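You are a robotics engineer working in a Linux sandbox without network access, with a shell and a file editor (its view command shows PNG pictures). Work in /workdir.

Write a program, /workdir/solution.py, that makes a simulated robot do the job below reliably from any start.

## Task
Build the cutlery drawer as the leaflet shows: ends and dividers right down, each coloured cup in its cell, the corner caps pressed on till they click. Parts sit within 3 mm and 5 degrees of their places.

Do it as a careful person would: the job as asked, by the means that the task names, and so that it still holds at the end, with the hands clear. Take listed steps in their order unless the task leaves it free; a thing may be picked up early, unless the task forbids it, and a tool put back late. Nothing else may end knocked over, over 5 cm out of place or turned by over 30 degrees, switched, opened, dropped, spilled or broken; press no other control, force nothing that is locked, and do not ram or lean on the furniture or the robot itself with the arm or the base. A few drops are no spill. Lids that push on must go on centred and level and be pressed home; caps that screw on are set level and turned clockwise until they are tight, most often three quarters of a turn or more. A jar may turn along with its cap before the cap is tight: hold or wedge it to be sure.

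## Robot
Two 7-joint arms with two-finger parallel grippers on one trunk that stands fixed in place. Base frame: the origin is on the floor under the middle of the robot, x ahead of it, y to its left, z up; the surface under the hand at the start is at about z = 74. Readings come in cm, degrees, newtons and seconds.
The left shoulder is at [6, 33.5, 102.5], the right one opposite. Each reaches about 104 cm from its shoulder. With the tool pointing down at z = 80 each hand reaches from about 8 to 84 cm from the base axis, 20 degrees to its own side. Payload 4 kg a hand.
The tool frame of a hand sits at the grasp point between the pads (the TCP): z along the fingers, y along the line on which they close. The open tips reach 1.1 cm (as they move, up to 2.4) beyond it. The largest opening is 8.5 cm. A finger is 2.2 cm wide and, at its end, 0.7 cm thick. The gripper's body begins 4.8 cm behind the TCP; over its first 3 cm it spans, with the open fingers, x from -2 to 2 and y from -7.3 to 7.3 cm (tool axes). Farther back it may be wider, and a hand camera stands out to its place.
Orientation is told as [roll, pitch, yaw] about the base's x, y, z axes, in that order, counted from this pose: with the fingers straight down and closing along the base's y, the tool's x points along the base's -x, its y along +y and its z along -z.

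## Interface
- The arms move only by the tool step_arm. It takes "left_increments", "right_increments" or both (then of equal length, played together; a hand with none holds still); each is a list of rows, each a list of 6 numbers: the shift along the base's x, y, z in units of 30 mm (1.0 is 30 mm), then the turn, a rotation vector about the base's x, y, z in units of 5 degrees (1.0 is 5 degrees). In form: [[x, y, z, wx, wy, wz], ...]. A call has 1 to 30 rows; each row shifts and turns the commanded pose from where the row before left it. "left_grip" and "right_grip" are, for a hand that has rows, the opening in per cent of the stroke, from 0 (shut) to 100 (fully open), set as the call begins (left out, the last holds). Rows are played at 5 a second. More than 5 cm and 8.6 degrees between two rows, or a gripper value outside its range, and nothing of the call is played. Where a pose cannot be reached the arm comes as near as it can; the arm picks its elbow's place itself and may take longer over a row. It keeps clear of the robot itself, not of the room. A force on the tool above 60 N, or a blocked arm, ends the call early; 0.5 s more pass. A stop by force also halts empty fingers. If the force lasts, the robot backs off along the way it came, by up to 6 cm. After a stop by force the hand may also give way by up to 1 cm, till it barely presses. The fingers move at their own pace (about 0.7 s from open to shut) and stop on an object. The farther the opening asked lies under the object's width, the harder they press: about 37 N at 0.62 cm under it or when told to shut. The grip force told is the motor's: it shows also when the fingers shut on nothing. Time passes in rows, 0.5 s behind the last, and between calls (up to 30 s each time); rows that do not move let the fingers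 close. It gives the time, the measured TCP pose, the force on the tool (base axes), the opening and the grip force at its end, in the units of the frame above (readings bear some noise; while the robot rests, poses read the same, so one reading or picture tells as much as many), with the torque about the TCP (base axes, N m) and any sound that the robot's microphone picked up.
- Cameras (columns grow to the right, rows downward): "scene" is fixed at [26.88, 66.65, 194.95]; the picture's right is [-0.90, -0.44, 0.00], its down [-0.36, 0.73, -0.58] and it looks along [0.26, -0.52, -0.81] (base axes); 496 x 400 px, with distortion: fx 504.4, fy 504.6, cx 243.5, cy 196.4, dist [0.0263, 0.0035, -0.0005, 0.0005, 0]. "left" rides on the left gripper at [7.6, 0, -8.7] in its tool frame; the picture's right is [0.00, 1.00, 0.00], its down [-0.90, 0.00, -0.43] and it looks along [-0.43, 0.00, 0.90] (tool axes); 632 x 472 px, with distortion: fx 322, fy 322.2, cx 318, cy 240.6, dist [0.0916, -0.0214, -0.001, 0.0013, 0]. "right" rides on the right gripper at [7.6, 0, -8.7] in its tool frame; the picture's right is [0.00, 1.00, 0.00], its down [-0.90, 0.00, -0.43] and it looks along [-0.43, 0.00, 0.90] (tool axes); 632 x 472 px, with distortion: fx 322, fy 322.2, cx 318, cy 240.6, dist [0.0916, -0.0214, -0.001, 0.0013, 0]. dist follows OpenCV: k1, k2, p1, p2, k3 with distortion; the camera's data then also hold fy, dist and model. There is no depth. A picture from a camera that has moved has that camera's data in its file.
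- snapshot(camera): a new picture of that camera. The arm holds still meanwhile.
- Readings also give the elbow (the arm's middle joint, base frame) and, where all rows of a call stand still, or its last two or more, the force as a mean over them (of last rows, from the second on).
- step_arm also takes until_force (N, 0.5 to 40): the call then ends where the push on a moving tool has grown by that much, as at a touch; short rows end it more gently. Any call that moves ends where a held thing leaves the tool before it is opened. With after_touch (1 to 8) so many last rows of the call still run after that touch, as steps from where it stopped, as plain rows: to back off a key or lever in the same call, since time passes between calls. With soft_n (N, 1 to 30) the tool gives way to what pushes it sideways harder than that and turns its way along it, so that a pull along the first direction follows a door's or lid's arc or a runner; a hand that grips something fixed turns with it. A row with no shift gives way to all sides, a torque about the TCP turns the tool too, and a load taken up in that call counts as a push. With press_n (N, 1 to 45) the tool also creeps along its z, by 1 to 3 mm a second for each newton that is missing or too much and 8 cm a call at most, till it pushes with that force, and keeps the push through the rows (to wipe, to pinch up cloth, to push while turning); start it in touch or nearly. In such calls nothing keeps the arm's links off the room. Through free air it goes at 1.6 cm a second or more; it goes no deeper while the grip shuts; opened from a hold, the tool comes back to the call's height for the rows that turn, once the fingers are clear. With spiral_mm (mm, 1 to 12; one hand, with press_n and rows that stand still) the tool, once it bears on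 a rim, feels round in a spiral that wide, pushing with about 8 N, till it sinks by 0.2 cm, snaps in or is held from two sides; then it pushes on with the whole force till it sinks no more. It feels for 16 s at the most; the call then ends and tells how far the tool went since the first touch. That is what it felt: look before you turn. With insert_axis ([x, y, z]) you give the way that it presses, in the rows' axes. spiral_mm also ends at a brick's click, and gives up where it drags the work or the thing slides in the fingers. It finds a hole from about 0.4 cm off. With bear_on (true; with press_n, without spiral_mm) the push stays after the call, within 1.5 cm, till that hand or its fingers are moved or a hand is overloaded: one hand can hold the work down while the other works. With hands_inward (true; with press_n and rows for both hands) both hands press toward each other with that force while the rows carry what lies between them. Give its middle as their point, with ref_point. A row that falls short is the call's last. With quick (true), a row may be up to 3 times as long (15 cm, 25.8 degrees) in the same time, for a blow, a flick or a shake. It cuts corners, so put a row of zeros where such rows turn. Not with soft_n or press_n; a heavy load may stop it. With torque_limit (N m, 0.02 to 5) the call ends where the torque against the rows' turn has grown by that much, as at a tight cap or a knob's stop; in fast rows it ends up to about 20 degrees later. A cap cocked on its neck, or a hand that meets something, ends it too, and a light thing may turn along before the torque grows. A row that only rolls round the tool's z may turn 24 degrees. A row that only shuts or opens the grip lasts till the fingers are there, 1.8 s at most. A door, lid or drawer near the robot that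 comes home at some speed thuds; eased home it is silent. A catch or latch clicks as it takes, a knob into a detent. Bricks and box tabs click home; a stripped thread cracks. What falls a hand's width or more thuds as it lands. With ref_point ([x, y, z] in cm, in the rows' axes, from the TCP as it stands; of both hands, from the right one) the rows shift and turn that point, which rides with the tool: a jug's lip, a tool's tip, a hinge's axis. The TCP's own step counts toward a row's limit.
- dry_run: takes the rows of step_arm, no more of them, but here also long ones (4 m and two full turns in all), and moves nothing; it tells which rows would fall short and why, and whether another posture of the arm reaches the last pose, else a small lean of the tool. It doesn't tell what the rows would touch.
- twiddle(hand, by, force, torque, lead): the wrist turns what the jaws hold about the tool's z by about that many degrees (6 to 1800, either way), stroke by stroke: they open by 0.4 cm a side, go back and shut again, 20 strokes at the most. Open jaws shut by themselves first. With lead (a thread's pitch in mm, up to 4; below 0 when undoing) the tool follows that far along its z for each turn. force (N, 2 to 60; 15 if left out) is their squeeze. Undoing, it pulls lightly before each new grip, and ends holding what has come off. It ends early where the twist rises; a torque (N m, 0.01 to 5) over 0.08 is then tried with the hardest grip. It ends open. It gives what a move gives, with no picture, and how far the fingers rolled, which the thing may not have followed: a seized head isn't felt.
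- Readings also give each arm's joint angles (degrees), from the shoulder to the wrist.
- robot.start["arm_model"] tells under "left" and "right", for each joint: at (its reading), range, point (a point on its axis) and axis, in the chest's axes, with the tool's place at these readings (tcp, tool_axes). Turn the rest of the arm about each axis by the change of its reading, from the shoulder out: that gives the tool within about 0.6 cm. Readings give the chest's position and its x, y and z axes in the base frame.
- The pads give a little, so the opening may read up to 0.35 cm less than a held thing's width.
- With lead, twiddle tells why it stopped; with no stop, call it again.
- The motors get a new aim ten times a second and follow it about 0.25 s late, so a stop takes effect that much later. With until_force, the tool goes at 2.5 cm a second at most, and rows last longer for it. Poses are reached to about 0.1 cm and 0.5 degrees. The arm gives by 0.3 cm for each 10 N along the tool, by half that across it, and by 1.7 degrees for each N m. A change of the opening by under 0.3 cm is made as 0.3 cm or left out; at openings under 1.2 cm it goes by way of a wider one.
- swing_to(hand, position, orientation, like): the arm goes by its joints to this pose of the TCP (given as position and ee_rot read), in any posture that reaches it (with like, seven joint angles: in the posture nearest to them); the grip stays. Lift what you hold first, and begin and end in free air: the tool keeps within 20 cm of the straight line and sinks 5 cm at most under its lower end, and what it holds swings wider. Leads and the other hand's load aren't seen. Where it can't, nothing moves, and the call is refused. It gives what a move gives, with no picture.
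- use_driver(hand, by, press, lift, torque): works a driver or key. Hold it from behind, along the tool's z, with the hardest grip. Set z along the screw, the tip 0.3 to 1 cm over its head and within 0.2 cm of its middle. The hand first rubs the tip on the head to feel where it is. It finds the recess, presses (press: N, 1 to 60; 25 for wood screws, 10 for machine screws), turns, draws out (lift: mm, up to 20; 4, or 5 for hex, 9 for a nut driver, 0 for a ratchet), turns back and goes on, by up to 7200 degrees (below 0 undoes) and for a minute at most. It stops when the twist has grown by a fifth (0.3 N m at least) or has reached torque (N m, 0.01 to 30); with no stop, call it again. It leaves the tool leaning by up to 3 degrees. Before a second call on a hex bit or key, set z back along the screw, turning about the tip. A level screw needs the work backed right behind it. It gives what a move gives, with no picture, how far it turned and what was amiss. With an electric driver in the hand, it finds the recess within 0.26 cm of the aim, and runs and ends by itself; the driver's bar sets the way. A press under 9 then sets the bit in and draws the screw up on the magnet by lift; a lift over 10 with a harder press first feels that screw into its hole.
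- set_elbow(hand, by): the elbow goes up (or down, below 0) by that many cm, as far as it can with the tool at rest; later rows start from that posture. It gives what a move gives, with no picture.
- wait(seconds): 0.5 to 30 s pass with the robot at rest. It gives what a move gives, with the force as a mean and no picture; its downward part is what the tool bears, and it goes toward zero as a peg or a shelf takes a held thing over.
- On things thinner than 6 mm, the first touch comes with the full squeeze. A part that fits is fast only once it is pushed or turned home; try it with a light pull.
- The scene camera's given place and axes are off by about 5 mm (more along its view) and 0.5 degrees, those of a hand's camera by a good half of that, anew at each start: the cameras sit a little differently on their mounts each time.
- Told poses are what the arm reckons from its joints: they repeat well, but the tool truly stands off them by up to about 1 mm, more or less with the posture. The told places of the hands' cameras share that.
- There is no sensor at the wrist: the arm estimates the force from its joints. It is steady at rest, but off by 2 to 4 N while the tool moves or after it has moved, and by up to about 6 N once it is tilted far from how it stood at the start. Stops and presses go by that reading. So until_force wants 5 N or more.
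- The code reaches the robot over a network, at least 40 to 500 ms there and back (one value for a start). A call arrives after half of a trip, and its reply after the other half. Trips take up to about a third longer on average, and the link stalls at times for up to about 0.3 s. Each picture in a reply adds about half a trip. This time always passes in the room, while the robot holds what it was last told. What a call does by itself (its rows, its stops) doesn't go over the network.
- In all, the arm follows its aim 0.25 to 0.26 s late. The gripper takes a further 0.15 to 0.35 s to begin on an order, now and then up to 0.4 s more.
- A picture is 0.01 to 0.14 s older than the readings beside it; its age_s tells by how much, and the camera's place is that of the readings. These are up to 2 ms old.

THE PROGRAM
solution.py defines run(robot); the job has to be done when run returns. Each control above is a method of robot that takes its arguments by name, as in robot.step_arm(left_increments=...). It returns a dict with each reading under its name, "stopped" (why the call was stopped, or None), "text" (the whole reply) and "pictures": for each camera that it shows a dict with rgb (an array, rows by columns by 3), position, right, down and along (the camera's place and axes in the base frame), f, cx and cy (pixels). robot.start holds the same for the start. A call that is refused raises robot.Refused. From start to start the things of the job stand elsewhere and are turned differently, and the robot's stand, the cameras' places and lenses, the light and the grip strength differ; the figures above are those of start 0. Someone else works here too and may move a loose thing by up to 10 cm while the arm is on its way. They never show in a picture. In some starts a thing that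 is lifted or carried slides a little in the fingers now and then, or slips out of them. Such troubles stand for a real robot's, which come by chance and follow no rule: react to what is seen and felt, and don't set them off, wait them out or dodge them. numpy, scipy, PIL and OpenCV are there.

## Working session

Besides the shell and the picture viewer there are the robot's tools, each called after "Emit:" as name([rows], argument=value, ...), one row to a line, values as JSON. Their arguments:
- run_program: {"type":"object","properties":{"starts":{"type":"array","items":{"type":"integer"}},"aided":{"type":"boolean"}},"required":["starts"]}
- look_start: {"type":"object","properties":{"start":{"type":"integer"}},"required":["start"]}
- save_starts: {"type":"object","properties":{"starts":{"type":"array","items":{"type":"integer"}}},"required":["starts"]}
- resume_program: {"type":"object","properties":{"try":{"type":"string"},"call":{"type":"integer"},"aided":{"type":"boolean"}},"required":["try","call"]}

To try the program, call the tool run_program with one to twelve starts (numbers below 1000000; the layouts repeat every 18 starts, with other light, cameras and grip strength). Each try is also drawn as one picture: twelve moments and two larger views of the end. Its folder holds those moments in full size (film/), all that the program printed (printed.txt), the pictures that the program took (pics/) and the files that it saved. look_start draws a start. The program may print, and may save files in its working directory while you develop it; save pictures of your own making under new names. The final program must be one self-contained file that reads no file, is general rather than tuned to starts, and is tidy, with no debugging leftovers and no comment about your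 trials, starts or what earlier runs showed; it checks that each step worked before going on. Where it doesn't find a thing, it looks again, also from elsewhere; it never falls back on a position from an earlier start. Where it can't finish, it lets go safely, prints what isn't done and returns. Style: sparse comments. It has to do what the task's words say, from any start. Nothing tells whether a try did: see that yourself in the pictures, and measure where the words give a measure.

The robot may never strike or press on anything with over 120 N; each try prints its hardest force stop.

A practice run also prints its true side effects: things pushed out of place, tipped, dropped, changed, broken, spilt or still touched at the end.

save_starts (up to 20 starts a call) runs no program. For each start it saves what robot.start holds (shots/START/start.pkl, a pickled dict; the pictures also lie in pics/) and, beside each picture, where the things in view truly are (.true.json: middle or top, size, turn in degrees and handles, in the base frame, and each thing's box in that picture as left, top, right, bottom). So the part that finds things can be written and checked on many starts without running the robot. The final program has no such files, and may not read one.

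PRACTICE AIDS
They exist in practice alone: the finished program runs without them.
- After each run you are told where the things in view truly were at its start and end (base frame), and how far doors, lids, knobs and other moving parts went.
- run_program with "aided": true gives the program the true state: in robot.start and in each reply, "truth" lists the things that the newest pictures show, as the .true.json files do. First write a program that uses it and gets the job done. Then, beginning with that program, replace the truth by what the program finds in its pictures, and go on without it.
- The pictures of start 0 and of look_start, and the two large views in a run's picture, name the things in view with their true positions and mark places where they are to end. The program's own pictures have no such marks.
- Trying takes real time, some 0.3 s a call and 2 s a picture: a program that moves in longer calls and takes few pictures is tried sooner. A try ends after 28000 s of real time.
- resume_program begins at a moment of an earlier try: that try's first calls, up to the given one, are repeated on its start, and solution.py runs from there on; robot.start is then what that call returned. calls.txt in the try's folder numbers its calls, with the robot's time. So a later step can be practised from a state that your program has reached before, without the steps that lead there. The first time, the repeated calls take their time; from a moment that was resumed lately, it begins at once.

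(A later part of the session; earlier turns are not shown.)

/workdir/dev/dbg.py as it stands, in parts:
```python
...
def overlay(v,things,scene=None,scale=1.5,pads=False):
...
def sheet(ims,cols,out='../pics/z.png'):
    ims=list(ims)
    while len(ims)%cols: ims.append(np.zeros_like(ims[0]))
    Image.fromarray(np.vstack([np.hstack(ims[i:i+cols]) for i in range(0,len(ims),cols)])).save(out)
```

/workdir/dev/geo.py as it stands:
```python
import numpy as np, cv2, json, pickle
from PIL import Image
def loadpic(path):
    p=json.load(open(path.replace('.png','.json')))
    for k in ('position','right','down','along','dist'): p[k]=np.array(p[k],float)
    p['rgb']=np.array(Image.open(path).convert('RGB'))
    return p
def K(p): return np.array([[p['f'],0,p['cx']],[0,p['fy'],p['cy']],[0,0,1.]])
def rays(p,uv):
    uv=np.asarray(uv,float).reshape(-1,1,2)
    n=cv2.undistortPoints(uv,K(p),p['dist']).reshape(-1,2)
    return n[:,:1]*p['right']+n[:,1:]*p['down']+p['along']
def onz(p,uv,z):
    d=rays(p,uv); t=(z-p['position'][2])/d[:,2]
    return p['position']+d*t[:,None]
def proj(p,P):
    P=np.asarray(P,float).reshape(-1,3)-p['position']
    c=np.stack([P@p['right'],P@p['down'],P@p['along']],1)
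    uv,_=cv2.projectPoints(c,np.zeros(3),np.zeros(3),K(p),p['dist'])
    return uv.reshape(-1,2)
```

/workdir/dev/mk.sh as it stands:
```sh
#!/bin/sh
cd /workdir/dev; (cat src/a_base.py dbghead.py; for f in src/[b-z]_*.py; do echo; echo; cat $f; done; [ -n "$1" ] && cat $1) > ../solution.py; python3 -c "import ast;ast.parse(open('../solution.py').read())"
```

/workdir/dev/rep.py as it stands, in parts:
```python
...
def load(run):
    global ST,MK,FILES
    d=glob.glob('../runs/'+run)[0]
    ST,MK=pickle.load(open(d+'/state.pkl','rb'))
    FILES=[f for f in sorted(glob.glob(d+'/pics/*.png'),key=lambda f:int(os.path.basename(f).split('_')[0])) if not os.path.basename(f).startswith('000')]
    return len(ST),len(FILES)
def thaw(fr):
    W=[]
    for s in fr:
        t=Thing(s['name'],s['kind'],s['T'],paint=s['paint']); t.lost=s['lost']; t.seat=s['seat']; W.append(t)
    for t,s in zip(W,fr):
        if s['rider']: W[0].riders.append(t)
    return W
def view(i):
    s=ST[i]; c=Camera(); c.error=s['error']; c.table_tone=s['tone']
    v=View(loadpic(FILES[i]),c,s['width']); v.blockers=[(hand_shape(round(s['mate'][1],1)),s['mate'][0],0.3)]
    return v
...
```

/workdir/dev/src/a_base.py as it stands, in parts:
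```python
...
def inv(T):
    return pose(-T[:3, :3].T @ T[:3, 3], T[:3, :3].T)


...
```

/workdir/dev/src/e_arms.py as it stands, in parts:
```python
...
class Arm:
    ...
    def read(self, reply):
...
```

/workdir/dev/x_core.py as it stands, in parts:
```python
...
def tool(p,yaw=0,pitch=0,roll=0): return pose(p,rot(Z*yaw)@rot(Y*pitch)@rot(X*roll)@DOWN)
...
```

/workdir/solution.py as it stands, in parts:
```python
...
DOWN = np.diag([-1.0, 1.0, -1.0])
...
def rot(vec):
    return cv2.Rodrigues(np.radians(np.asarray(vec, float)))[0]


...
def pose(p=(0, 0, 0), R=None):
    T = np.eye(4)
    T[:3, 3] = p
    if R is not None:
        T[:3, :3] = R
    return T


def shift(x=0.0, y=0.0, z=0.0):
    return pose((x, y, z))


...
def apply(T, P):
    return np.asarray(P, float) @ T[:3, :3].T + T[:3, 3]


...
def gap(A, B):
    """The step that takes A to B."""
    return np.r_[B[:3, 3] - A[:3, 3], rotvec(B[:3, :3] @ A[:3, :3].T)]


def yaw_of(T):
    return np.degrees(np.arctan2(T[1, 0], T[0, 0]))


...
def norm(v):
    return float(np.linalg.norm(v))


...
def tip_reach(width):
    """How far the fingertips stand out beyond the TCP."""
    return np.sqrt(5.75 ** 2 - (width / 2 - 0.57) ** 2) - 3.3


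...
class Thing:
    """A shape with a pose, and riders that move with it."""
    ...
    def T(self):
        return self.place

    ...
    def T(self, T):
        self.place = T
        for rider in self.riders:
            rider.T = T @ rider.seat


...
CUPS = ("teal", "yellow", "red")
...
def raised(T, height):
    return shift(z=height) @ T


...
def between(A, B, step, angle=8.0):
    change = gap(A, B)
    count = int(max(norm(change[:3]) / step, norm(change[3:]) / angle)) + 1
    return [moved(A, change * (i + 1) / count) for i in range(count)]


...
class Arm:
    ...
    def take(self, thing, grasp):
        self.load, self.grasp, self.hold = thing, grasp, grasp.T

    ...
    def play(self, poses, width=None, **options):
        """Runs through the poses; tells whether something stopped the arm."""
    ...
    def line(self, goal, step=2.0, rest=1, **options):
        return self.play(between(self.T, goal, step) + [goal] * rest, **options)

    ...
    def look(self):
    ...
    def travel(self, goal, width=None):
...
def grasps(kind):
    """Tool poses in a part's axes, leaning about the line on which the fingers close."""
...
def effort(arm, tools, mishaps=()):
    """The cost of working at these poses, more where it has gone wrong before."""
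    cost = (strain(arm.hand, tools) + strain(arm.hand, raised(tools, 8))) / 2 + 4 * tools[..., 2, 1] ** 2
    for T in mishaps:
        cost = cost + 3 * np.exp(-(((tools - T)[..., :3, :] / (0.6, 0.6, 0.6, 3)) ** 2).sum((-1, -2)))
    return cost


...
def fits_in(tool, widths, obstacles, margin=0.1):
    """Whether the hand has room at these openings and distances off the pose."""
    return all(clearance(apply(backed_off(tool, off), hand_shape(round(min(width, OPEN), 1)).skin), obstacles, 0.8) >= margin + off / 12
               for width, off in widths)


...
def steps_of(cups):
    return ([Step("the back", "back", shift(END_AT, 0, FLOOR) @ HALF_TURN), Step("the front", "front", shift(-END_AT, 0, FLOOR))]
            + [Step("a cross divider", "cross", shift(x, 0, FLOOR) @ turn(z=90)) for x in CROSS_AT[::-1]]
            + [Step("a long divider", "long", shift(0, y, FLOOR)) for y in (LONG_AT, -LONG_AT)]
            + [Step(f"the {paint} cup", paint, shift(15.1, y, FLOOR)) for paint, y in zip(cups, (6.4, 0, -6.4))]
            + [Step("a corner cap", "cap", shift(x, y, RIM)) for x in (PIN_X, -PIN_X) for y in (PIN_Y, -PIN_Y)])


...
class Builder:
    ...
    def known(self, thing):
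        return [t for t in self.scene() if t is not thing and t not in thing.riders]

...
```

```bash
cd /workdir/dev; ls ../runs | tail -5; grep -n "" ../runs/026_start44/log.txt | sed -n 60,200p | cut -c1-190; cat rep.py r1.py
```

```text
025_start5
025_start7
025_start8
026_start44
026_start47
60:   seen 35 shell [57.16 -8.26 74.03] -91.92 0.87
61:   in hand 0.91 [0.02 0.06 0.03 0.41 0.03 0.  ] [ 0.05  0.07  0.04  0.07 -0.04  0.  ]
62:   at -0.06 -0.11 0.15 [-0.01 -0.14  0.09 -0.42  0.14  0.04]
63:   seen 37 shell [57.17 -8.13 74.04] -91.85 0.94
64:   inspect front 0.93 -0.0 0.05 [ 0.    0.04 -0.    0.49 -0.02 -0.04]
65:== 2 a cross divider clock 197.9 cpu 48
66: plan a cross divider 0.0 right seat 0.6 [ 56.77 -20.08  74.86]
67:   seen 38 cross divider [ 57.75 -43.01  74.49] 172.38 0.95
68:   seen 39 cross divider [ 57.74 -43.01  74.49] 172.47 0.88
69:   round [ 0.01 -0.05  0.01  0.25 -0.33  0.17]
70:   gripped 0.59 0.6
71:   seen 41 shell [57.18 -8.17 74.03] -91.97 0.97
72:   in hand 0.96 [ 0.06 -0.    0.    0.   -0.35 -0.06] [-0.07 -0.08  0.   -0.04  0.02 -0.05]
73:   at 9.08 8.83 0.09 [-0.08  0.03 -8.95  0.16  0.74 -0.09]
74:   seen 43 shell [57.19 -8.17 74.01] -91.96 0.97
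75:   in hand 0.9 [ 0.01 -0.01 -0.02 -0.1   0.04 -0.01] [-0.06 -0.09 -0.01 -0.01  0.03 -0.04]
76:   at 7.51 7.41 0.03 [ 0.02  0.01 -7.46  0.14 -0.29 -0.11]
77:   seen 45 shell [57.17 -8.19 74.01] -91.97 0.95
78:   in hand 0.96 [-0.01 -0.    0.01 -0.06 -0.02 -0.04] [-0.07 -0.1  -0.02 -0.07  0.03 -0.05]
79:   at 5.86 5.82 0.03 [-0.    0.02 -5.84 -0.16  0.13 -0.06]
80:   seen 47 shell [57.21 -8.18 74.  ] -91.97 0.98
81:   in hand 0.97 [-0.02  0.   -0.04 -0.02  0.03  0.04] [-0.05 -0.07 -0.02 -0.05  0.01 -0.07]
82:   at 2.41 2.4 0.03 [ 0.    0.03 -2.4  -0.18  0.   -0.05]
83:   seen 49 shell [57.22 -8.13 74.02] -91.94 0.96
84:   in hand 0.95 [-0.03 -0.01  0.02  0.04  0.13 -0.07] [-0.05 -0.04  0.01 -0.04  0.02 -0.04]
85:   at -0.06 -0.1 0.09 [ 0.05  0.06  0.08  0.22 -0.12  0.05]
86:   seen 51 shell [57.22 -8.12 74.03] -91.94 0.98
87:   inspect cross divider 0.9 0.04 0.04 [ 0.   -0.04  0.03 -0.46 -0.04  0.02]
88:== 3 a cross divider clock 253.4 cpu 57
89: plan a cross divider 0.0 right seat 0.6 [ 57.03 -13.63  74.83]
90:   seen 52 cross divider [ 58.38 -38.52  74.51] 172.52 0.87
91:   seen 53 cross divider [ 58.34 -38.54  74.51] 172.41 0.94
92:   round [-0.03  0.   -0.01 -0.31  0.15  0.41]
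93:   gripped 0.59 0.6
94:   seen 55 shell [57.15 -8.19 74.02] -91.91 0.95
95:   in hand 0.92 [-0.03 -0.01 -0.05 -0.14  0.15 -0.03] [-0.06 -0.12  0.01 -0.08  0.04 -0.01]
96:   at 8.94 8.83 0.13 [-0.06 -0.09 -8.88  0.18 -0.33 -0.12]
97:   seen 57 shell [57.17 -8.19 74.01] -91.92 0.95
98:   in hand 0.92 [ 0.01 -0.    0.   -0.07 -0.06 -0.02] [-0.04 -0.11  0.   -0.08  0.04 -0.01]
99:   at 7.55 7.42 0.04 [-0.02 -0.01 -7.49  0.2   0.37 -0.12]
100:   seen 59 shell [57.19 -8.17 74.01] -91.9 0.94
101:   in hand 0.94 [-0.01  0.04  0.04  0.39  0.2  -0.05] [-0.03 -0.09  0.   -0.05  0.04  0.01]
102:   at 5.86 5.76 0.05 [ 0.04 -0.01 -5.81 -0.5  -0.24 -0.03]
103:   seen 61 shell [57.14 -8.19 73.98] -91.88 0.98
104:   in hand 0.97 [-0.03 -0.04 -0.03 -0.4  -0.03  0.  ] [-0.06 -0.12 -0.01 -0.06  0.07  0.01]
105:   at 2.57 2.5 0.06 [-0.01  0.06 -2.53  0.55 -0.2  -0.01]
106:    right 301.9 stopped in row 12 (right hand): force  [ 2.2 -1.7  0.1] 0.59
107:   seen 63 shell [57.15 -8.15 74.03] -91.83 0.97
108:   in hand 0.95 [ 0.02 -0.01  0.03 -0.03  0.16  0.05] [-0.06 -0.08  0.03 -0.06  0.06  0.04]
109:   at 0.0 -0.05 0.09 [ 0.01  0.05  0.02 -0.08 -0.15  0.22]
110:   seen 65 shell [57.19 -8.12 74.01] -91.92 0.97
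111:   inspect cross divider 0.87 0.05 0.03 [-0.01 -0.02  0.04 -0.26  0.07 -0.06]
112:== 4 a long divider clock 307.1 cpu 65
113: plan a long divider 0.01 right seat 0.6 [60.4  -8.22 74.81]
114:   seen 66 long divider [37.83 -5.58 74.52] -92.36 0.85
115:   seen 67 long divider [37.86 -5.58 74.52] -92.33 0.92
116:   round [-0.05  0.02  0.06  0.12  0.02  0.07]
117:   gripped 0.59 0.6
118:   seen 69 shell [57.21 -8.17 74.03] -91.89 0.95
119:   in hand 0.95 [-0.03 -0.24 -0.   -0.1   0.21 -0.04] [-0.02 -0.14  0.   -0.01  0.03 -0.  ]
120:   at 8.88 8.76 0.22 [-0.04  0.21 -8.82 -0.19  0.08 -0.09]
121:   seen 71 shell [57.21 -8.16 74.03] -91.87 0.95
122:   in hand 0.85 [ 0.    0.01 -0.01 -0.03 -0.02  0.  ] [-0.02 -0.11  0.   -0.02  0.02  0.01]
123:   at 7.59 7.47 0.05 [ 0.01  0.04 -7.53  0.18 -0.14 -0.08]
124:   seen 73 shell [57.23 -8.17 74.03] -91.86 0.95
125:   in hand 0.84 [-0.01  0.08 -0.03  0.33  0.06 -0.04] [-0.01 -0.1   0.   -0.03  0.01  0.01]
126:   at 5.93 5.59 0.07 [-0.   -0.07 -5.76 -0.53  0.08 -0.03]
127:   seen 75 shell [57.23 -8.19 74.  ] -91.78 0.95
128:   in hand 0.8 [ 0.01  0.1  -0.   -0.1  -0.11 -0.01] [-0.03 -0.13 -0.02 -0.04 -0.01  0.04]
129:   at 3.09 3.04 0.16 [ 0.03 -0.15 -3.07 -0.07 -0.09  0.04]
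130:   seen 77 shell [57.21 -8.18 74.06] -91.8 0.93
131:   in hand 0.94 [ 0.01 -0.01 -0.12 -1.9   0.09  0.24] [-0.   -0.11  0.01 -0.07  0.01  0.02]
132:   at 2.16 0.93 0.12 [-0.   -0.08 -1.54  1.91  0.15 -0.23]
133:   seen 79 shell [57.23 -8.24 74.02] -91.76 0.93
134:   in hand 0.82 [-0.02 -0.07  0.11  1.83 -0.   -0.29] [-0.03 -0.16 -0.02 -0.05  0.    0.04]
135:   at 3.85 2.38 0.15 [ 0.04 -0.13 -3.11 -2.29  0.02  0.05]
136:   seen 81 shell [57.24 -8.25 74.06] -91.84 0.94
137:   in hand 0.76 [-0.    0.07 -0.01  0.02  0.04  0.03] [-0.01 -0.17  0.01 -0.04  0.01  0.02]
138:   at 4.79 4.7 0.09 [-0.01 -0.08 -4.75 -0.15 -0.01  0.03]
139:   seen 83 shell [57.23 -8.25 74.01] -91.76 0.94
140:   in hand 0.81 [ 0.01  0.13  0.02 -0.17 -0.03 -0.04] [-0.03 -0.14 -0.02 -0.05 -0.    0.03]
141:   at 3.64 2.88 0.2 [-0.02 -0.19 -3.26  1.17 -0.17  0.04]
142:   seen 85 shell [57.19 -8.46 74.04] -91.86 0.96
143:   in hand 0.82 [-0.01 -0.24 -0.02  0.23  0.01 -0.04] [-0.05 -0.15 -0.03 -0.03  0.03  0.03]
144:   at 4.72 3.96 0.05 [ 0.03 -0.01 -4.34 -1.18 -0.2  -0.07]
145:   seen 87 shell [57.21 -8.51 74.02] -91.95 0.96
146:   in hand 0.89 [-0.   -0.1   0.04 -0.26  0.01  0.02] [-0.01 -0.17 -0.03 -0.03  0.03  0.02]
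147:   at 5.68 5.61 0.11 [-0.01  0.11 -5.64  0.11 -0.05 -0.04]
148:   seen 89 shell [57.18 -8.46 74.03] -91.87 0.95
149:   in hand 0.84 [ 0.    0.12 -0.03  0.2  -0.    0.02] [-0.04 -0.13 -0.03 -0.04  0.03  0.02]
150:   at 3.45 3.0 0.03 [-0.01  0.02 -3.22  0.71  0.06  0.03]
151:   seen 91 shell [57.15 -8.43 74.07] -91.92 0.93
152:   in hand 0.87 [-0.01 -0.02 -0.47 -1.73 -0.01  0.22] [ 0.01 -0.14 -0.02 -0.07  0.02 -0.01]
153:   at 1.69 0.67 0.1 [ 0.02  0.01 -1.18  1.6   0.1  -0.26]
154:   seen 93 shell [57.2  -8.54 74.03] -91.86 0.95
155:   in hand 0.87 [ 0.01  0.02  0.42  1.86  0.01 -0.08] [-0.04 -0.14 -0.03 -0.06  0.03  0.06]
156:   at 3.5 2.1 0.12 [ 0.01 -0.09 -2.8  -2.19 -0.11  0.16]
157:   seen 95 shell [57.22 -8.55 74.03] -91.93 0.96
158:   in hand 0.77 [-0.   -0.06  0.04 -0.14  0.   -0.07] [-0.03 -0.17 -0.03 -0.03  0.02  0.03]
159:   at 4.49 4.4 0.06 [-0.02  0.05 -4.44  0.15  0.07  0.05]
160:   seen 97 shell [57.19 -8.54 74.03] -91.85 0.95
161:   in hand 0.85 [ 0.    0.05 -0.   -0.02 -0.01 -0.04] [-0.05 -0.13 -0.03 -0.05  0.02  0.06]
162:   at 3.37 3.17 0.06 [-0.02  0.02 -3.27  0.32  0.09  0.11]
163:   seen 99 shell [57.19 -8.51 74.08] -91.92 0.94
164:   in hand 0.92 [-0.02 -0.02 -0.52 -1.53  0.01  0.16] [ 0.03 -0.13  0.01 -0.07  0.01  0.  ]
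165:   at 1.56 0.61 0.07 [ 0.01  0.01 -1.09  1.49  0.13 -0.17]
166:   seen 101 shell [57.2  -8.55 74.04] -91.9 0.95
167:   in hand 0.86 [ 0.02  0.2   0.53  1.24  0.05 -0.2 ] [-0.03 -0.13 -0.01 -0.05  0.03  0.04]
168:   at 3.24 2.26 0.29 [-0.03 -0.28 -2.75 -1.54 -0.19  0.05]
169:   seen 103 shell [57.23 -8.65 74.01] -91.95 0.96
170:   in hand 0.8 [-0.01 -0.2  -0.01  0.31 -0.04 -0.02] [-0.01 -0.16 -0.04 -0.02  0.01  0.06]
171:   at 4.32 3.95 0.01 [ 0.01 -0.01 -4.13 -0.59  0.04  0.01]
172:   seen 105 shell [57.22 -8.66 74.05] -91.9 0.96
173:   in hand 0.78 [ 0.01  0.14  0.02 -0.16 -0.    0.  ] [-0.03 -0.14 -0.02 -0.06  0.02  0.07]
174:   at 3.73 3.09 0.12 [-0.02 -0.11 -3.41  0.99 -0.02  0.11]
175:   seen 107 shell [57.19 -8.81 74.04] -92.05 0.96
176:   in hand 0.85 [-0.01 -0.16 -0.01  0.22  0.01 -0.04] [-0.03 -0.15 -0.02 -0.02  0.03  0.04]
177:   at 4.64 4.05 0.01 [ 0.01  0.01 -4.35 -0.91  0.02  0.02]
178:   seen 109 shell [57.16 -8.85 74.02] -92.12 0.96
179:   in hand 0.81 [-0.   -0.06 -0.   -0.1   0.01  0.02] [-0.03 -0.18 -0.02 -0.01  0.04  0.02]
180:   at 5.74 5.52 0.07 [-0.    0.07 -5.63  0.34  0.19 -0.03]
181:   seen 111 shell [57.18 -8.82 74.05] -91.96 0.96
182:   in hand 0.83 [ 0.01  0.12 -0.01 -0.02 -0.03  0.03] [-0.04 -0.12 -0.02 -0.04  0.03  0.08]
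183:   at 3.42 3.02 0.06 [-0.02 -0.01 -3.22  0.62 -0.22  0.14]
184:   seen 113 shell [57.16 -8.78 74.07] -92.05 0.94
185:   in hand 0.93 [-0.01 -0.02 -0.52 -1.53 -0.02  0.09] [ 0.02 -0.13 -0.01 -0.06  0.01 -0.  ]
186:   at 1.41 0.68 0.07 [ 0.01 -0.01 -1.05  1.15  0.07 -0.17]
187:   seen 115 shell [57.18 -8.91 74.02] -92.08 0.95
188:   in hand 0.96 [ 0.01 -0.01  0.5   1.56  0.01 -0.14] [-0.03 -0.14 -0.02 -0.03  0.01  0.05]
189:   at 3.3 1.96 0.14 [ 0.03 -0.12 -2.63 -2.08  0.02  0.08]
190:   seen 117 shell [57.17 -8.94 74.03] -92.1 0.96
191:   in hand 0.85 [-0.   -0.03  0.02 -0.04  0.01  0.05] [-0.03 -0.18 -0.03 -0.02  0.02  0.04]
192:   at 4.33 4.19 0.05 [-0.01  0.02 -4.26  0.21 -0.21  0.11]
193:   seen 119 shell [57.17 -8.93 74.03] -92.05 0.95
194:   in hand 0.82 [ 0.    0.3  -0.18  1.35  0.04 -0.19] [-0.05 -0.13 -0.03 -0.02  0.02  0.11]
195:   at 3.27 2.82 0.26 [ 0.   -0.25 -3.04 -0.69  0.13  0.14]
196:    right 443.9 stopped in row 10 (right hand): force  [0.2 1.6 2. ] 0.59
197:!! the long divider does not go in
198:== 5 a long divider clock 443.9 cpu 106
199: plan a long divider 2.73 right seat 0.6 [60.37 -9.04 74.83]
200:   seen 120 shell [57.17 -9.32 74.04] -92.14 0.97
exec(open('off.py').read())
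def load(run):
    global ST,MK,FILES
    d=glob.glob('../runs/'+run)[0]
    ST,MK=pickle.load(open(d+'/state.pkl','rb'))
    FILES=[f for f in sorted(glob.glob(d+'/pics/*.png'),key=lambda f:int(os.path.basename(f).split('_')[0])) if not os.path.basename(f).startswith('000')]
    return len(ST),len(FILES)
def thaw(fr):
    W=[]
    for s in fr:
        t=Thing(s['name'],s['kind'],s['T'],paint=s['paint']); t.lost=s['lost']; t.seat=s['seat']; W.append(t)
    for t,s in zip(W,fr):
        if s['rider']: W[0].riders.append(t)
    return W
def view(i):
    s=ST[i]; c=Camera(); c.error=s['error']; c.table_tone=s['tone']
    v=View(loadpic(FILES[i]),c,s['width']); v.blockers=[(hand_shape(round(s['mate'][1],1)),s['mate'][0],0.3)]
    return v
def crop(v,things,scene,at,size=150,scale=3):
    im=overlay(v,things,scene,scale)[::-1,::-1]; u=(v.project(np.array([at]))[0][0]*scale).astype(int); h=int(size*scale/2)
    im=cv2.copyMakeBorder(im,h,h,h,h,cv2.BORDER_CONSTANT); u=np.clip(u,0,(632*scale-1,472*scale-1)).astype(int)
    return np.ascontiguousarray(im[u[1]:u[1]+2*h,u[0]:u[0]+2*h][::-1,::-1])
exec(open('rep.py').read())
ims=[]
for run,i in eval(sys.argv[1]):
    load(run)
    W=thaw(ST[i+2]['things']); vs=[view(i),view(i+1)]
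    t=W[ST[i]['load']]; t.T=vs[0].tool@inv(ST[i+2]['hold'])
    for v,sz in zip(vs,(200,100)): ims.append(crop(v,[t,W[0]],W,t.T[:3,3],sz,300//sz*1.0 if sz==100 else 1.5))
sheet(ims[::2]+ims[1::2],len(ims)//2)
```

```bash
cd /workdir/dev; cat off.py; cat > r2.py <<'E'
exec(open('rep.py').read())
run=sys.argv[1]; load(run); ims=[]
for i in eval(sys.argv[2]):
    W=thaw(ST[i+2]['things']); vs=[view(i),view(i+1)]
    t=W[ST[i]['load']]; t.T=vs[0].tool@inv(ST[i+2]['hold'])
    for v in vs: ims.append(np.ascontiguousarray(overlay(v,[t],W,1.5)))
sheet(ims,2)
E
python3 r2.py 026_start44 "[74,76]"
```

```text
# offline helpers: exec the sources, load survey data with truth
import os
os.environ['OMP_NUM_THREADS']='1'; os.environ['OPENBLAS_NUM_THREADS']='1'
import glob
exec(''.join(open(f).read() for f in ['src/a_base.py','dbghead.py']+sorted(glob.glob('src/[b-z]_*.py'))))
exec(open('dbg.py').read())
cv2.setNumThreads(1)
KIND={'drawer shell':'shell','drawer back':'back','cutlery drawer front':'front','cross divider':'cross','long divider':'long','drawer cup':'cup','corner cap':'cap','long stand':'long stand','short stand':'short stand'}
SURVEYS=sorted(glob.glob('../runs/01[89]_*')+glob.glob('../runs/020_*'),key=lambda d:int(d.split('start')[1])%18)
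def truth(layout):
    th={}
    for f in sorted(glob.glob(f'../shots/{layout}/pics/*.true.json')):
        for t in json.load(open(f))['things']: th[(t['name'],tuple(t['centre']))]=t
    out=[]
    for a in th.values():
        k=KIND[a['name']]; T=standing(a['centre'][0],a['centre'][1],a['yaw'],a['foot_top_z'][0])
        if k=='front': T=T@shift(2.9)
        out.append(Thing(k,k,T))
    return out
def survey_views(d,first=1):
    cams={h:Camera() for h in HANDS}; vs=[]
    for f in sorted(glob.glob(d+'/pics/*.png')):
        h=f.split('_')[-1][:-4]
        if h=='scene' or int(os.path.basename(f)[:3])<first: continue
        vs.append(View(loadpic(f),cams[h],8.5)); vs[-1].file=f
        if not cams[h].error.any(): find_pads(vs[-1]); fit(vs[-1:],[],reaches=(3,2),calibrate=True)
    return vs[:8] if first else vs[:10]
```

View /workdir/dev/pics/z.png

```text
The path /workdir/dev/pics/z.png does not exist. Please provide a valid path.
```

```bash
cd /workdir/dev; cat dbg.py; ls -t ../pics | head -3
```

```text
import glob,pickle,os,json,sys,time
from PIL import Image
from geo import loadpic
np.set_printoptions(precision=3,suppress=True,linewidth=170)
def overlay(v,things,scene=None,scale=1.5,pads=False):
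    im=cv2.resize(v.picture['rgb'],None,fx=scale,fy=scale,interpolation=cv2.INTER_CUBIC)
    for t in list(things)+[Thing('p','pads',moved(v.tool,v.error))]*pads:
        P,D,W=outline(v,t,scene or things)
        if len(P)<1: continue
        G,r,g,s=edge_terms(v,P,D,np.full(len(P),2.)); u=v.project(P)[0]
        for a,rr,gg,w in zip(u,r,g,W):
            if w<0.25: continue
            col=(0,0,255) if gg<12 else (0,255,0) if abs(rr)<0.7 else (255,0,0)
            cv2.circle(im,tuple(np.round(((a+.5)*scale-.5)*8).astype(int)),7,col,-1,cv2.LINE_AA,3)
    return np.ascontiguousarray(im[::-1,::-1])
def sheet(ims,cols,out='../pics/z.png'):
    ims=list(ims)
    while len(ims)%cols: ims.append(np.zeros_like(ims[0]))
    Image.fromarray(np.vstack([np.hstack(ims[i:i+cols]) for i in range(0,len(ims),cols)])).save(out)
z.png
z1.png
z2.png
```

View /workdir/pics/z.png

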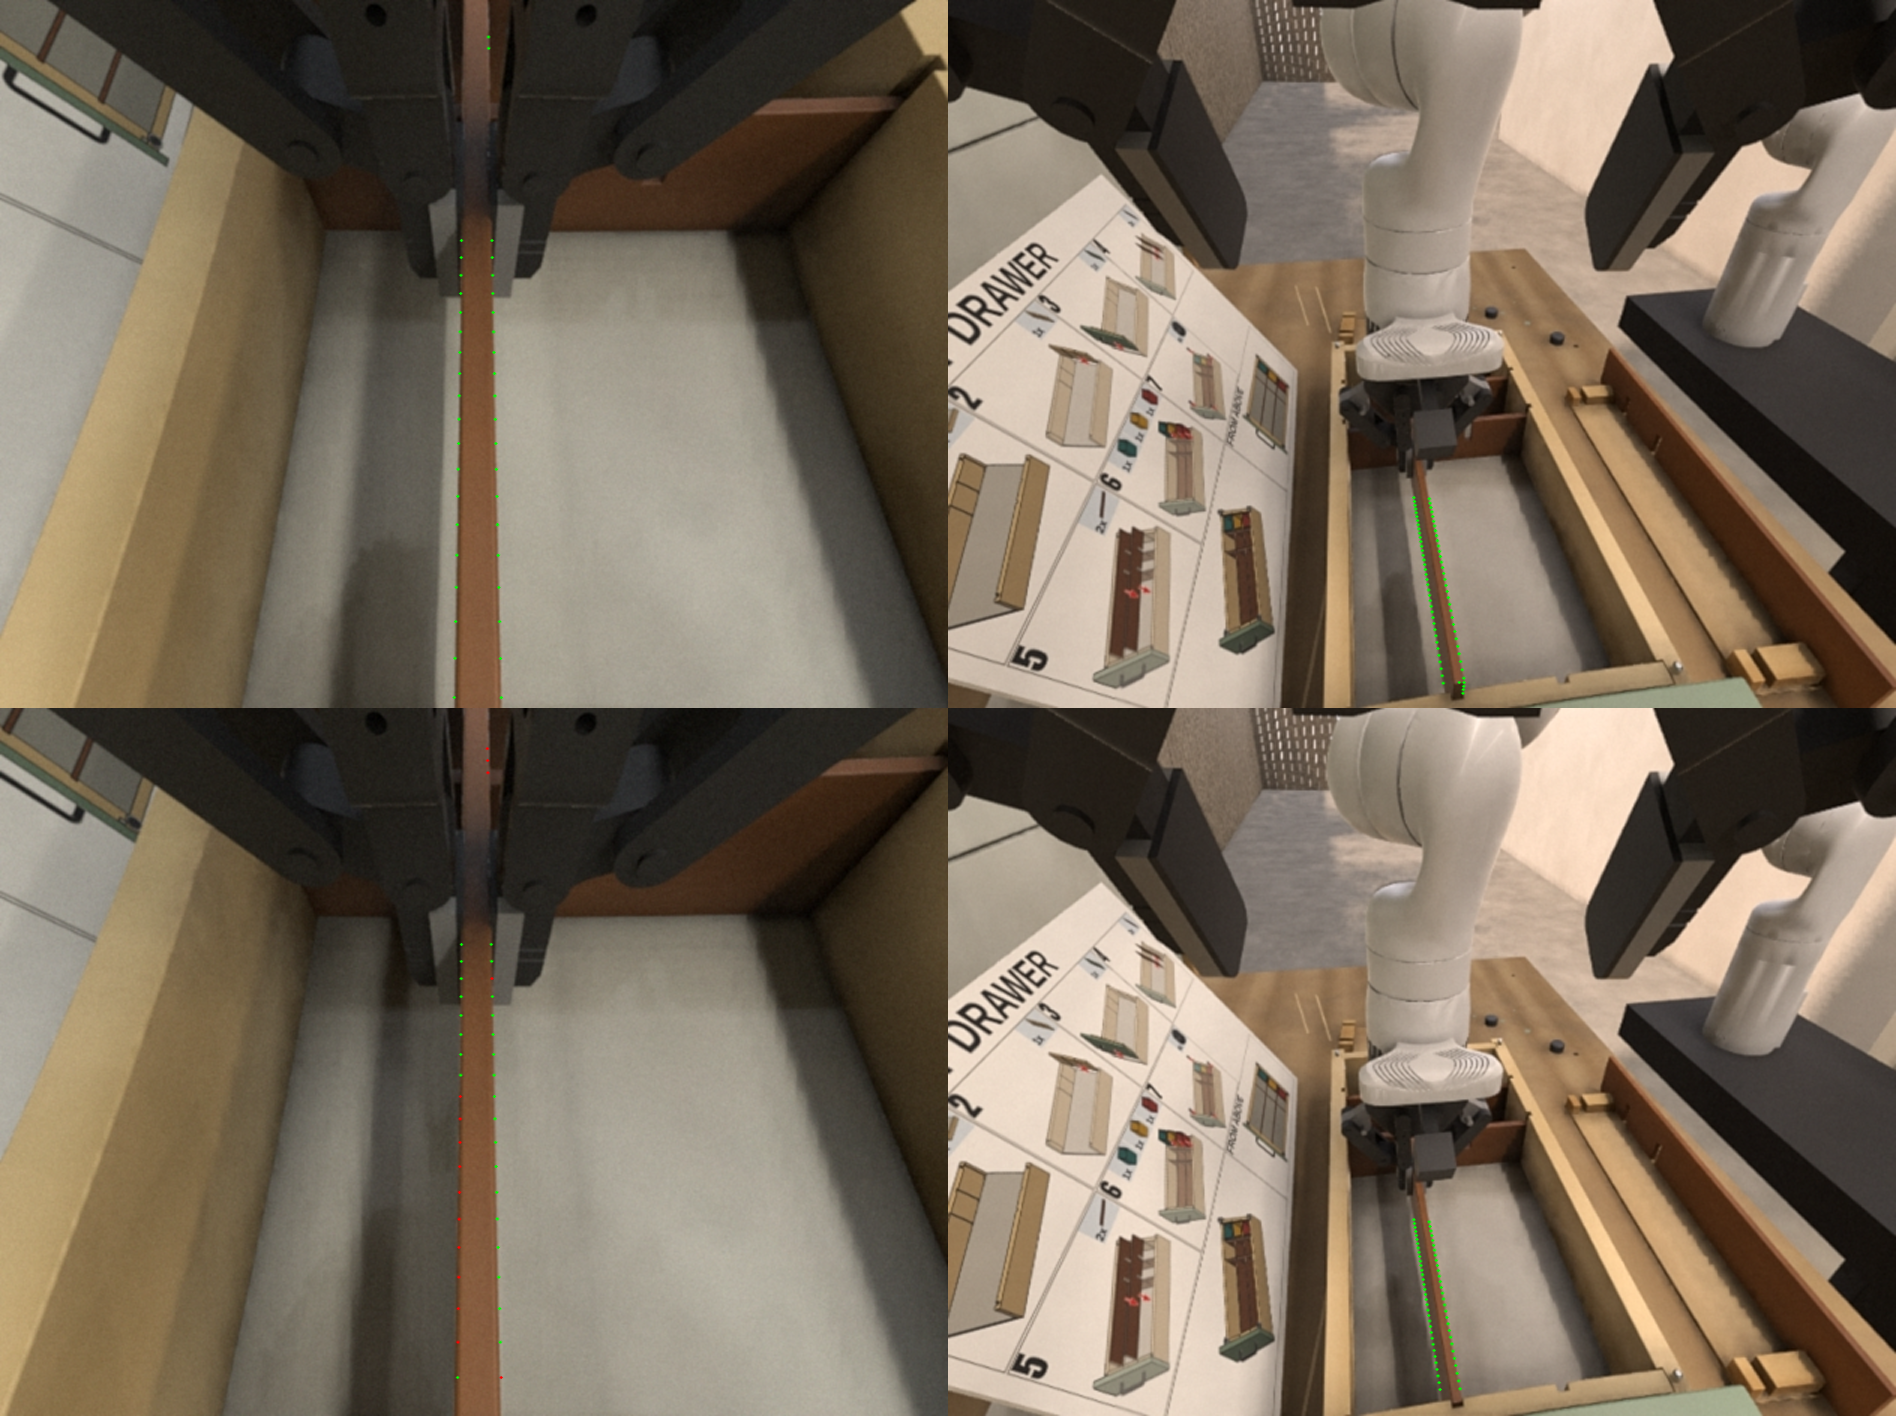

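```bash
cd /workdir/dev; tail -32 ../runs/026_start47/log.txt | cut -c1-250; grep -n "def press" -A32 /tmp/src_v2/g_job.py | cut -c1-200; tail -12 ../runs/026_start44/log.txt | cut -c1-200
```

```text
   seen 130 shell [76.97 -1.49 74.03] -99.01 0.96
   in hand 0.24 [ 0.   -0.   -0.04  0.01 -0.03 -0.  ] [0. 0. 0. 0. 0. 0.]
   at 2.69 2.69 0.08 [-0.08  0.   -2.69 -0.09 -0.3  -0.05]
   seen 131 shell [76.97 -1.48 74.02] -99.0 0.96
   in hand 0.32 [ 0.01 -0.   -0.02  0.01  0.01  0.  ] [0. 0. 0. 0. 0. 0.]
   at 1.39 1.39 0.09 [ 0.08 -0.04 -1.39 -0.12 -0.32 -0.06]
    right 631.1 stopped in row 12 (right hand): force  [-2.2 -0.1  0.9] 2.07
   cap at (np.float64(-0.001506523028410811), np.float64(-0.001506523028410811), np.float64(0.05421930003263464))
   seen 132 shell [76.99 -1.49 74.03] -99.0 0.96
   inspect corner cap 0.88 -0.02 0.01 [ 0.   -0.01 -0.02 -0.17 -0.24 -0.01]
   seen 133 shell [76.95 -1.53 74.03] -98.92 0.95
   touched [ 0.02  0.01 -0.12] [-2.2 -0.2  6.8]
   pressed 30 [ 0.11  0.06 -0.26] [-14.   -1.3  29.8]
   pressed 38 [ 0.12  0.07 -0.3 ] [-18.2  -2.   38.1]
    right 654.4 stopped in row 10 (right hand): the arm was blocked (hand on something outside); the commanded pose is now the measured one  [-3.5 -0.4  4.3] 0.0
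   pressed 45 [ 0.3   0.01 -0.13] [-3.5 -0.4  4.3]
   seen 134 shell [77.01 -1.52 74.01] -98.87 0.91
   inspect corner cap 0.82 0.09 0.02 [ 0.01  0.01  0.09  0.23 -0.41 -0.01]
   seen 135 shell [77.   -1.58 74.  ] -98.88 0.92
   touched [ 0.06 -0.03 -0.1 ] [-3.1 -0.1  8.3]
   pressed 30 [ 0.2   0.02 -0.26] [-13.3  -3.   29.4]
    right 684.9 stopped in row 10 (right hand): the arm was blocked (hand on something outside); the commanded pose is now the measured one  [-1.8  0.7  4.5] 0.0
   pressed 38 [ 0.64  0.07 -0.11] [-1.8  0.7  4.5]
    right 687.6 stopped in row 10 (right hand): the force on the tool passed its limit at 60 N (the readings are from after the stop); the commanded pose is now the measured one  [-2.8 -1.1  3.1] 0.0
   pressed 45 [ 1.09 -0.23 -3.83] [-2.8 -1.1  3.1]
   seen 136 shell [76.8  -1.21 73.89] -99.43 0.54
   inspect corner cap 0.0 0.07 0.03 [-0.01 -0.03  0.07 -0.01 -0.31  0.01]
!! the corner cap is not in its place
== 10 a corner cap clock 695.9 cpu 134
   search 139 3 corner cap 0.0
   search 139 3 corner cap 0.0
   search 149 13 corner cap 0.0
267:    def press(self, thing, spot, force):
268-        """Pushes straight down on a spot of a thing with the shut fingertips."""
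269-        options = []
270-        for arm, twist, lean, heading in itertools.product(self.arms, range(0, 360, 30), (0, 12, 24, 36), (-30, 0, 30)):
271-            R = rot(rot(Z * heading) @ Y * -lean) @ rot(Z * (twist + yaw_of(self.shell.T))) @ DOWN
272-            tip = np.r_[np.clip(-R[2, :2] / 0.15, -1, 1) * (0.75, 0.6), tip_reach(0)]
273-            hold = pose(R=R) @ shift(*-tip)
274-            options.append((effort(arm, pose(apply(thing.T, spot)) @ hold) + (lean / 15) ** 2 + 0.3 * arm.parked(), arm, hold))
275-        others = [t for t in self.scene() if t is not thing]
276-        for cost, arm, hold in sorted(options, key=lambda o: o[0]):
277-            if cost < np.inf and fits_in(pose(apply(thing.T, spot)) @ hold, ((0, 0), (0, 3)), others, 0.2):
278-                break
279-        else:
280-            raise Trouble(f"the {thing.name} cannot be pressed")
281-        arm.travel(pose(apply(thing.T, spot) + Z * 7) @ hold, 4.5)
282-        within = inv(self.shell.T) @ thing.T
283-        self.confirm([arm.look()], self.shell)
284-        thing.T = self.shell.T @ within
285-        touch = pose(apply(thing.T, spot)) @ hold
286-        arm.play([arm.T] * 3 + between(arm.T, raised(touch, 0.9), 1.0) + [raised(touch, 0.9)], 0)
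287-        arm.heard = ""
288-        for limit in force:
289-            arm.play(between(arm.T, raised(touch, 0.5), 0.3) + between(raised(touch, 0.5), raised(touch, -2.2), 0.11), until_force=limit)
290-            dbg("   pressed", limit, gap(touch, arm.T)[:3], arm.force)  # dbg
291-            arm.line(raised(arm.T, 1.8), 0.6)
292-            if arm.heard:
293-                break
294-        arm.line(within_reach(arm.hand, raised(touch, 8)), width=OPEN / 2)
295-        return arm
296-
297-    def fetch(self, step):
298-        """Takes up a part for this step, by way of a fresh grip on the table if one grip cannot do."""
299-        for _ in range(3):
   at 7.78 6.71 0.11 [ 0.1  -0.04 -7.25 -1.67 -0.38 -0.02]
   seen 386 shell [ 57.32 -11.12  74.02] -92.45 0.96
   in hand 0.57 [0. 0. 0. 0. 0. 0.] [-0. -0. -0. -0.  0.  0.]
   at 7.68 7.5 0.04 [ 0.02  0.   -7.59 -0.29 -0.   -0.05]
    right 1244.5 stopped in row 10 (right hand): force  [ 0.6 -0.5 -0.9] 0.59
   seen 387 shell [ 57.3  -11.13  74.02] -92.45 0.98
   in hand 0.57 [0. 0. 0. 0. 0. 0.] [-0. -0.  0. -0.  0. -0.]
   at 6.68 5.65 0.1 [-0.04  0.07 -6.16  1.61  0.13  0.09]
!! the long divider does not go in
   in hand 0.69 [-0.3  -0.01 -0.31  0.21 -3.61 -0.18] [ 0.   -0.02 -0.   -0.01 -0.    0.01]
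    right 1279.5 stopped in row 10 (right hand): force  [ 0.9 -1.6  2.1] 0.59
   down [ 0.07  0.07  0.1   0.23 -0.35 -0.39]
```

```bash
cd /workdir/dev; grep -h -i -B1 -A3 "touch\|press" ../runs/024_start4[13]/log.txt | cut -c1-200 | head -70; tail -25 ../runs/026_start47/calls.txt | cut -c1-260
```

```text
    right 835.9 stopped in row 26 (right hand): force snap [-1.6  0.5  3.5] 0.0
   pressed 28 [-0.03 -0.05 -0.14] [-1.6  0.5  3.5]
   clicked True
== 12 a corner cap clock 838.9 cpu 119
 plan a corner cap 0.52 0.52 left
--
    left 906.9 stopped in row 27 (left hand): force snap [1.1 1.4 4. ] 0.0
   pressed 28 [-0.   -0.01 -0.14] [1.1 1.4 4. ]
   clicked True
== 13 a corner cap clock 909.9 cpu 128
 plan a corner cap 0.06 0.06 right
--
    right 971.5 stopped in row 22 (right hand): force snap [-0.2  1.3  2.6] 0.0
   pressed 28 [ 0.06 -0.   -0.26] [-0.2  1.3  2.6]
   clicked True
== 14 a corner cap clock 974.5 cpu 134
 plan a corner cap 0.14 0.14 right
--
    right 1033.8 stopped in row 24 (right hand): force snap [-2.8  0.1  4.3] 0.0
   pressed 28 [ 0.    0.05 -0.17] [-2.8  0.1  4.3]
   clicked True
--
    right 682.3 stopped in row 24 (right hand): force snap [ 1.  -0.9  5. ] 0.0
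   pressed 28 [ 0.05 -0.05 -0.07] [ 1.  -0.9  5. ]
   clicked True
== 10 a corner cap clock 685.5 cpu 93
 plan a corner cap 0.0 0.0 left
--
    left 758.0 stopped in row 25 (left hand): force snap [0.1 0.3 1.4] 0.0
   pressed 28 [ 0.03 -0.01 -0.15] [0.1 0.3 1.4]
   clicked True
== 11 a corner cap clock 761.2 cpu 104
 plan a corner cap 0.55 0.55 left
--
    left 827.8 stopped in row 27 (left hand): force snap [-0.8 -0.7  3. ] 0.0
   pressed 28 [ 0.08 -0.03 -0.12] [-0.8 -0.7  3. ]
   clicked True
== 12 a corner cap clock 831.0 cpu 112
 plan a corner cap 0.13 0.13 left
--
    left 932.5 stopped in row 22 (left hand): force snap [-0.7 -1.   1.6] 0.0
   pressed 28 [-0.02 -0.06 -0.16] [-0.7 -1.   1.6]
   clicked True
400 746.2 s dry_run
401 750.6 s step_arm
402 750.6 s snapshot
403 750.7 s dry_run
404 753.5 s step_arm
405 753.5 s snapshot
406 753.6 s dry_run
407 757.4 s step_arm
408 757.4 s dry_run
409 761.6 s step_arm
410 761.6 s snapshot
411 761.7 s dry_run
412 764.9 s step_arm
413 764.9 s snapshot
414 765.0 s dry_run
415 769.8 s step_arm
416 769.8 s snapshot
417 769.9 s dry_run
418 774.2 s step_arm
419 774.3 s snapshot
420 774.4 s dry_run
421 777.1 s step_arm
422 777.2 s snapshot
423 777.3 s dry_run
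424 781.0 s step_arm
```

```bash
cd /workdir/dev; ls -t | head -40 | tr '\n' ' '; echo; grep -l "MARKS\|base64" *.py; head -5 ../runs/026_start47/calls.txt; grep -n snapshot ../runs/026_start47/calls.txt | sed -n 130,137p; ls ../runs/026_start47; cat sub.py
```

```text
r2.py d2.py t12.py t7.py d3.py d1.py c1.py dbg.py sub.py r3.py tail_drop.py rep.py r1.py dbghead.py src mk.sh t10.py t11.py t9.py t8.py t6.py off.py e8.py e7.py e6.py e5.py e4.py e3.py e2.py e1.py x_core.py t5.py fit8.pkl t4.py t3.py fit0.py t2.py t1.py mont.py lib0.py 
dbghead.py
1 0.1 s dry_run
2 4.5 s step_arm
3 4.5 s dry_run
4 6.7 s step_arm
5 6.7 s snapshot
337:337 612.3 s snapshot
344:344 625.5 s snapshot
346:346 627.6 s snapshot
350:350 634.5 s snapshot
353:353 639.5 s snapshot
363:363 662.2 s snapshot
367:367 672.5 s snapshot
377:377 695.9 s snapshot
calls.txt
film
film.png
log.txt
pics
printed.txt
solution.py
state.pkl
def sub(f,a,b):
    s=open(f).read(); assert s.count(a)==1,(f,s.count(a),a); open(f,'w').write(s.replace(a,b))
def between_marks(f,a,z,b):
    s=open(f).read(); i=s.index(a); j=s.index(z,i) if z else len(s); open(f,'w').write(s[:i]+b+s[j:])
A,B,C,D,E,F,G=['src/'+n+'.py' for n in 'a_base b_shapes c_fit d_find e_arms f_plan g_job'.split()]
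```

```bash
cd /workdir/dev; cat > res.py <<'E'
# usage: res.py RUN VIEWINDEX body.py  -> builds ../solution.py that resumes at that snapshot; prints the call number
import sys,pickle,base64,os,glob,numpy as np
run,i,body=sys.argv[1],int(sys.argv[2]),sys.argv[3]
ST,MK=pickle.load(open(f'../runs/{run}/state.pkl','rb'))
calls=[l.split() for l in open(f'../runs/{run}/calls.txt')]
call=[c for c in calls if c[-1]=='snapshot'][i]
cams={}
for s in ST[:i+40]:
    if s['hand'] not in cams or s is ST[i] or s['hand']!=ST[i]['hand']: cams[s['hand']]=(s['error'],s['tone'])
mark=[m for m in MK if m['clock']<=float(call[1])][-1]
blob=base64.b64encode(pickle.dumps(dict(s=ST[i],cams=cams,spots=mark['spots'],step=mark['step']))).decode()
open('tail_res.py','w').write(f'''

def restore(robot):
    import base64
    d=pickle.loads(base64.b64decode("{blob}"))
    b=Builder(robot); s=d['s']
    for f in s['things']:
        t=Thing(f['name'],f['kind'],f['T'],paint=f['paint']); t.lost=bool(f['lost']); t.seat=f['seat']; b.things.append(t)
        if f['rider']: b.things[0].riders.append(t)
    b.shell=b.things[0]; b.spots=d['spots']; b.steps=steps_of(CUPS); b.at=d['step']
    for a in b.arms:
        a.camera.error,a.camera.table_tone=d['cams'][a.hand]
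        a.look()
        if a.hand==s['hand'] and s['load'] is not None:
            t=b.things[s['load']]; g=min(grasps(t.kind),key=lambda g:norm(gap(g.T,s['hold'])/(1,1,1,10,10,10))); a.take(t,g); a.hold=s['hold']; a.squeezed=a.width
    for st in b.steps[:b.at]:
        c=[t for t in b.shell.riders if t.paint==st.paint]
        if c: st.part=min(c,key=lambda t:norm(t.seat[:3,3]-st.seat[:3,3])); st.done=st.clicked=True; st.seat=st.part.seat
    return b
'''+open(body).read())
os.system('./mk.sh tail_res.py'); print('call',call,'step',mark['step'])
E
cat > b_press.py <<'E'
def run(robot):
    b=restore(robot); cap=b.shell.riders[-1]; cap.seat=raised(b.steps[9].seat,0.1); cap.T=b.shell.T@cap.seat
    def truth():
        r=robot.snapshot(camera='right'); return [(t['centre'],t['foot_top_z']) for t in r['truth'] if 'cap' in t['name'] and t['centre'][2]>80] if isinstance(r['truth'],list) else r['truth']
    print(truth())
    arm=b.arms[1]; thing=cap; spot=Z*1.3
    options=[]
    for twist, lean, heading in itertools.product(range(0, 360, 30), (0, 12, 24, 36), (-30, 0, 30)):
        R = rot(rot(Z * heading) @ Y * -lean) @ rot(Z * (twist + yaw_of(b.shell.T))) @ DOWN
        hold = pose(R=R) @ shift(*-np.r_[np.clip(-R[2, :2] / 0.15, -1, 1) * (0.75, 0.6), tip_reach(0)])
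        tool = pose(apply(thing.T, spot)) @ hold
        options.append((effort(arm, tool, thing.mishaps) - 4 * R[2, 1] ** 2 + (lean / 15) ** 2 , hold))
    for cost, hold in sorted(options, key=lambda o: o[0]):
        if cost < np.inf and fits_in(pose(apply(thing.T, spot)) @ hold, ((0, 0), (0, 3)), b.known(thing), 0.2): break
    print(cost,hold,apply(thing.T,spot))
    arm.travel(pose(apply(thing.T, spot) + Z * 7) @ hold, 4.5)
    touch = pose(apply(thing.T, spot)) @ hold
    arm.play([arm.T] * 3 + between(arm.T, raised(touch, 0.9), 1.0) + [raised(touch, 0.9)], 0)
    print('free',gap(touch,arm.T),arm.force)
    z=touch[:3,2]
    for force in (10,20,30,40,50):
        give=-0.015*force*(Z+z*z[2])
        arm.play(between(arm.T,raised(touch,0),0.15)+between(touch,pose(give)@touch,0.1)+[pose(give)@touch]*3)
        print(force,give,gap(touch,arm.T),arm.force,arm.heard,truth())
        arm.play([arm.T]*3)
        print('   still',gap(touch,arm.T),arm.force)
        arm.line(raised(touch,0.5),0.3,2)
        print('   up',gap(touch,arm.T),arm.force)
E
python3 res.py 026_start47 132 b_press.py
```

```text
call ['350', '634.5', 's', 'snapshot'] step 9
```

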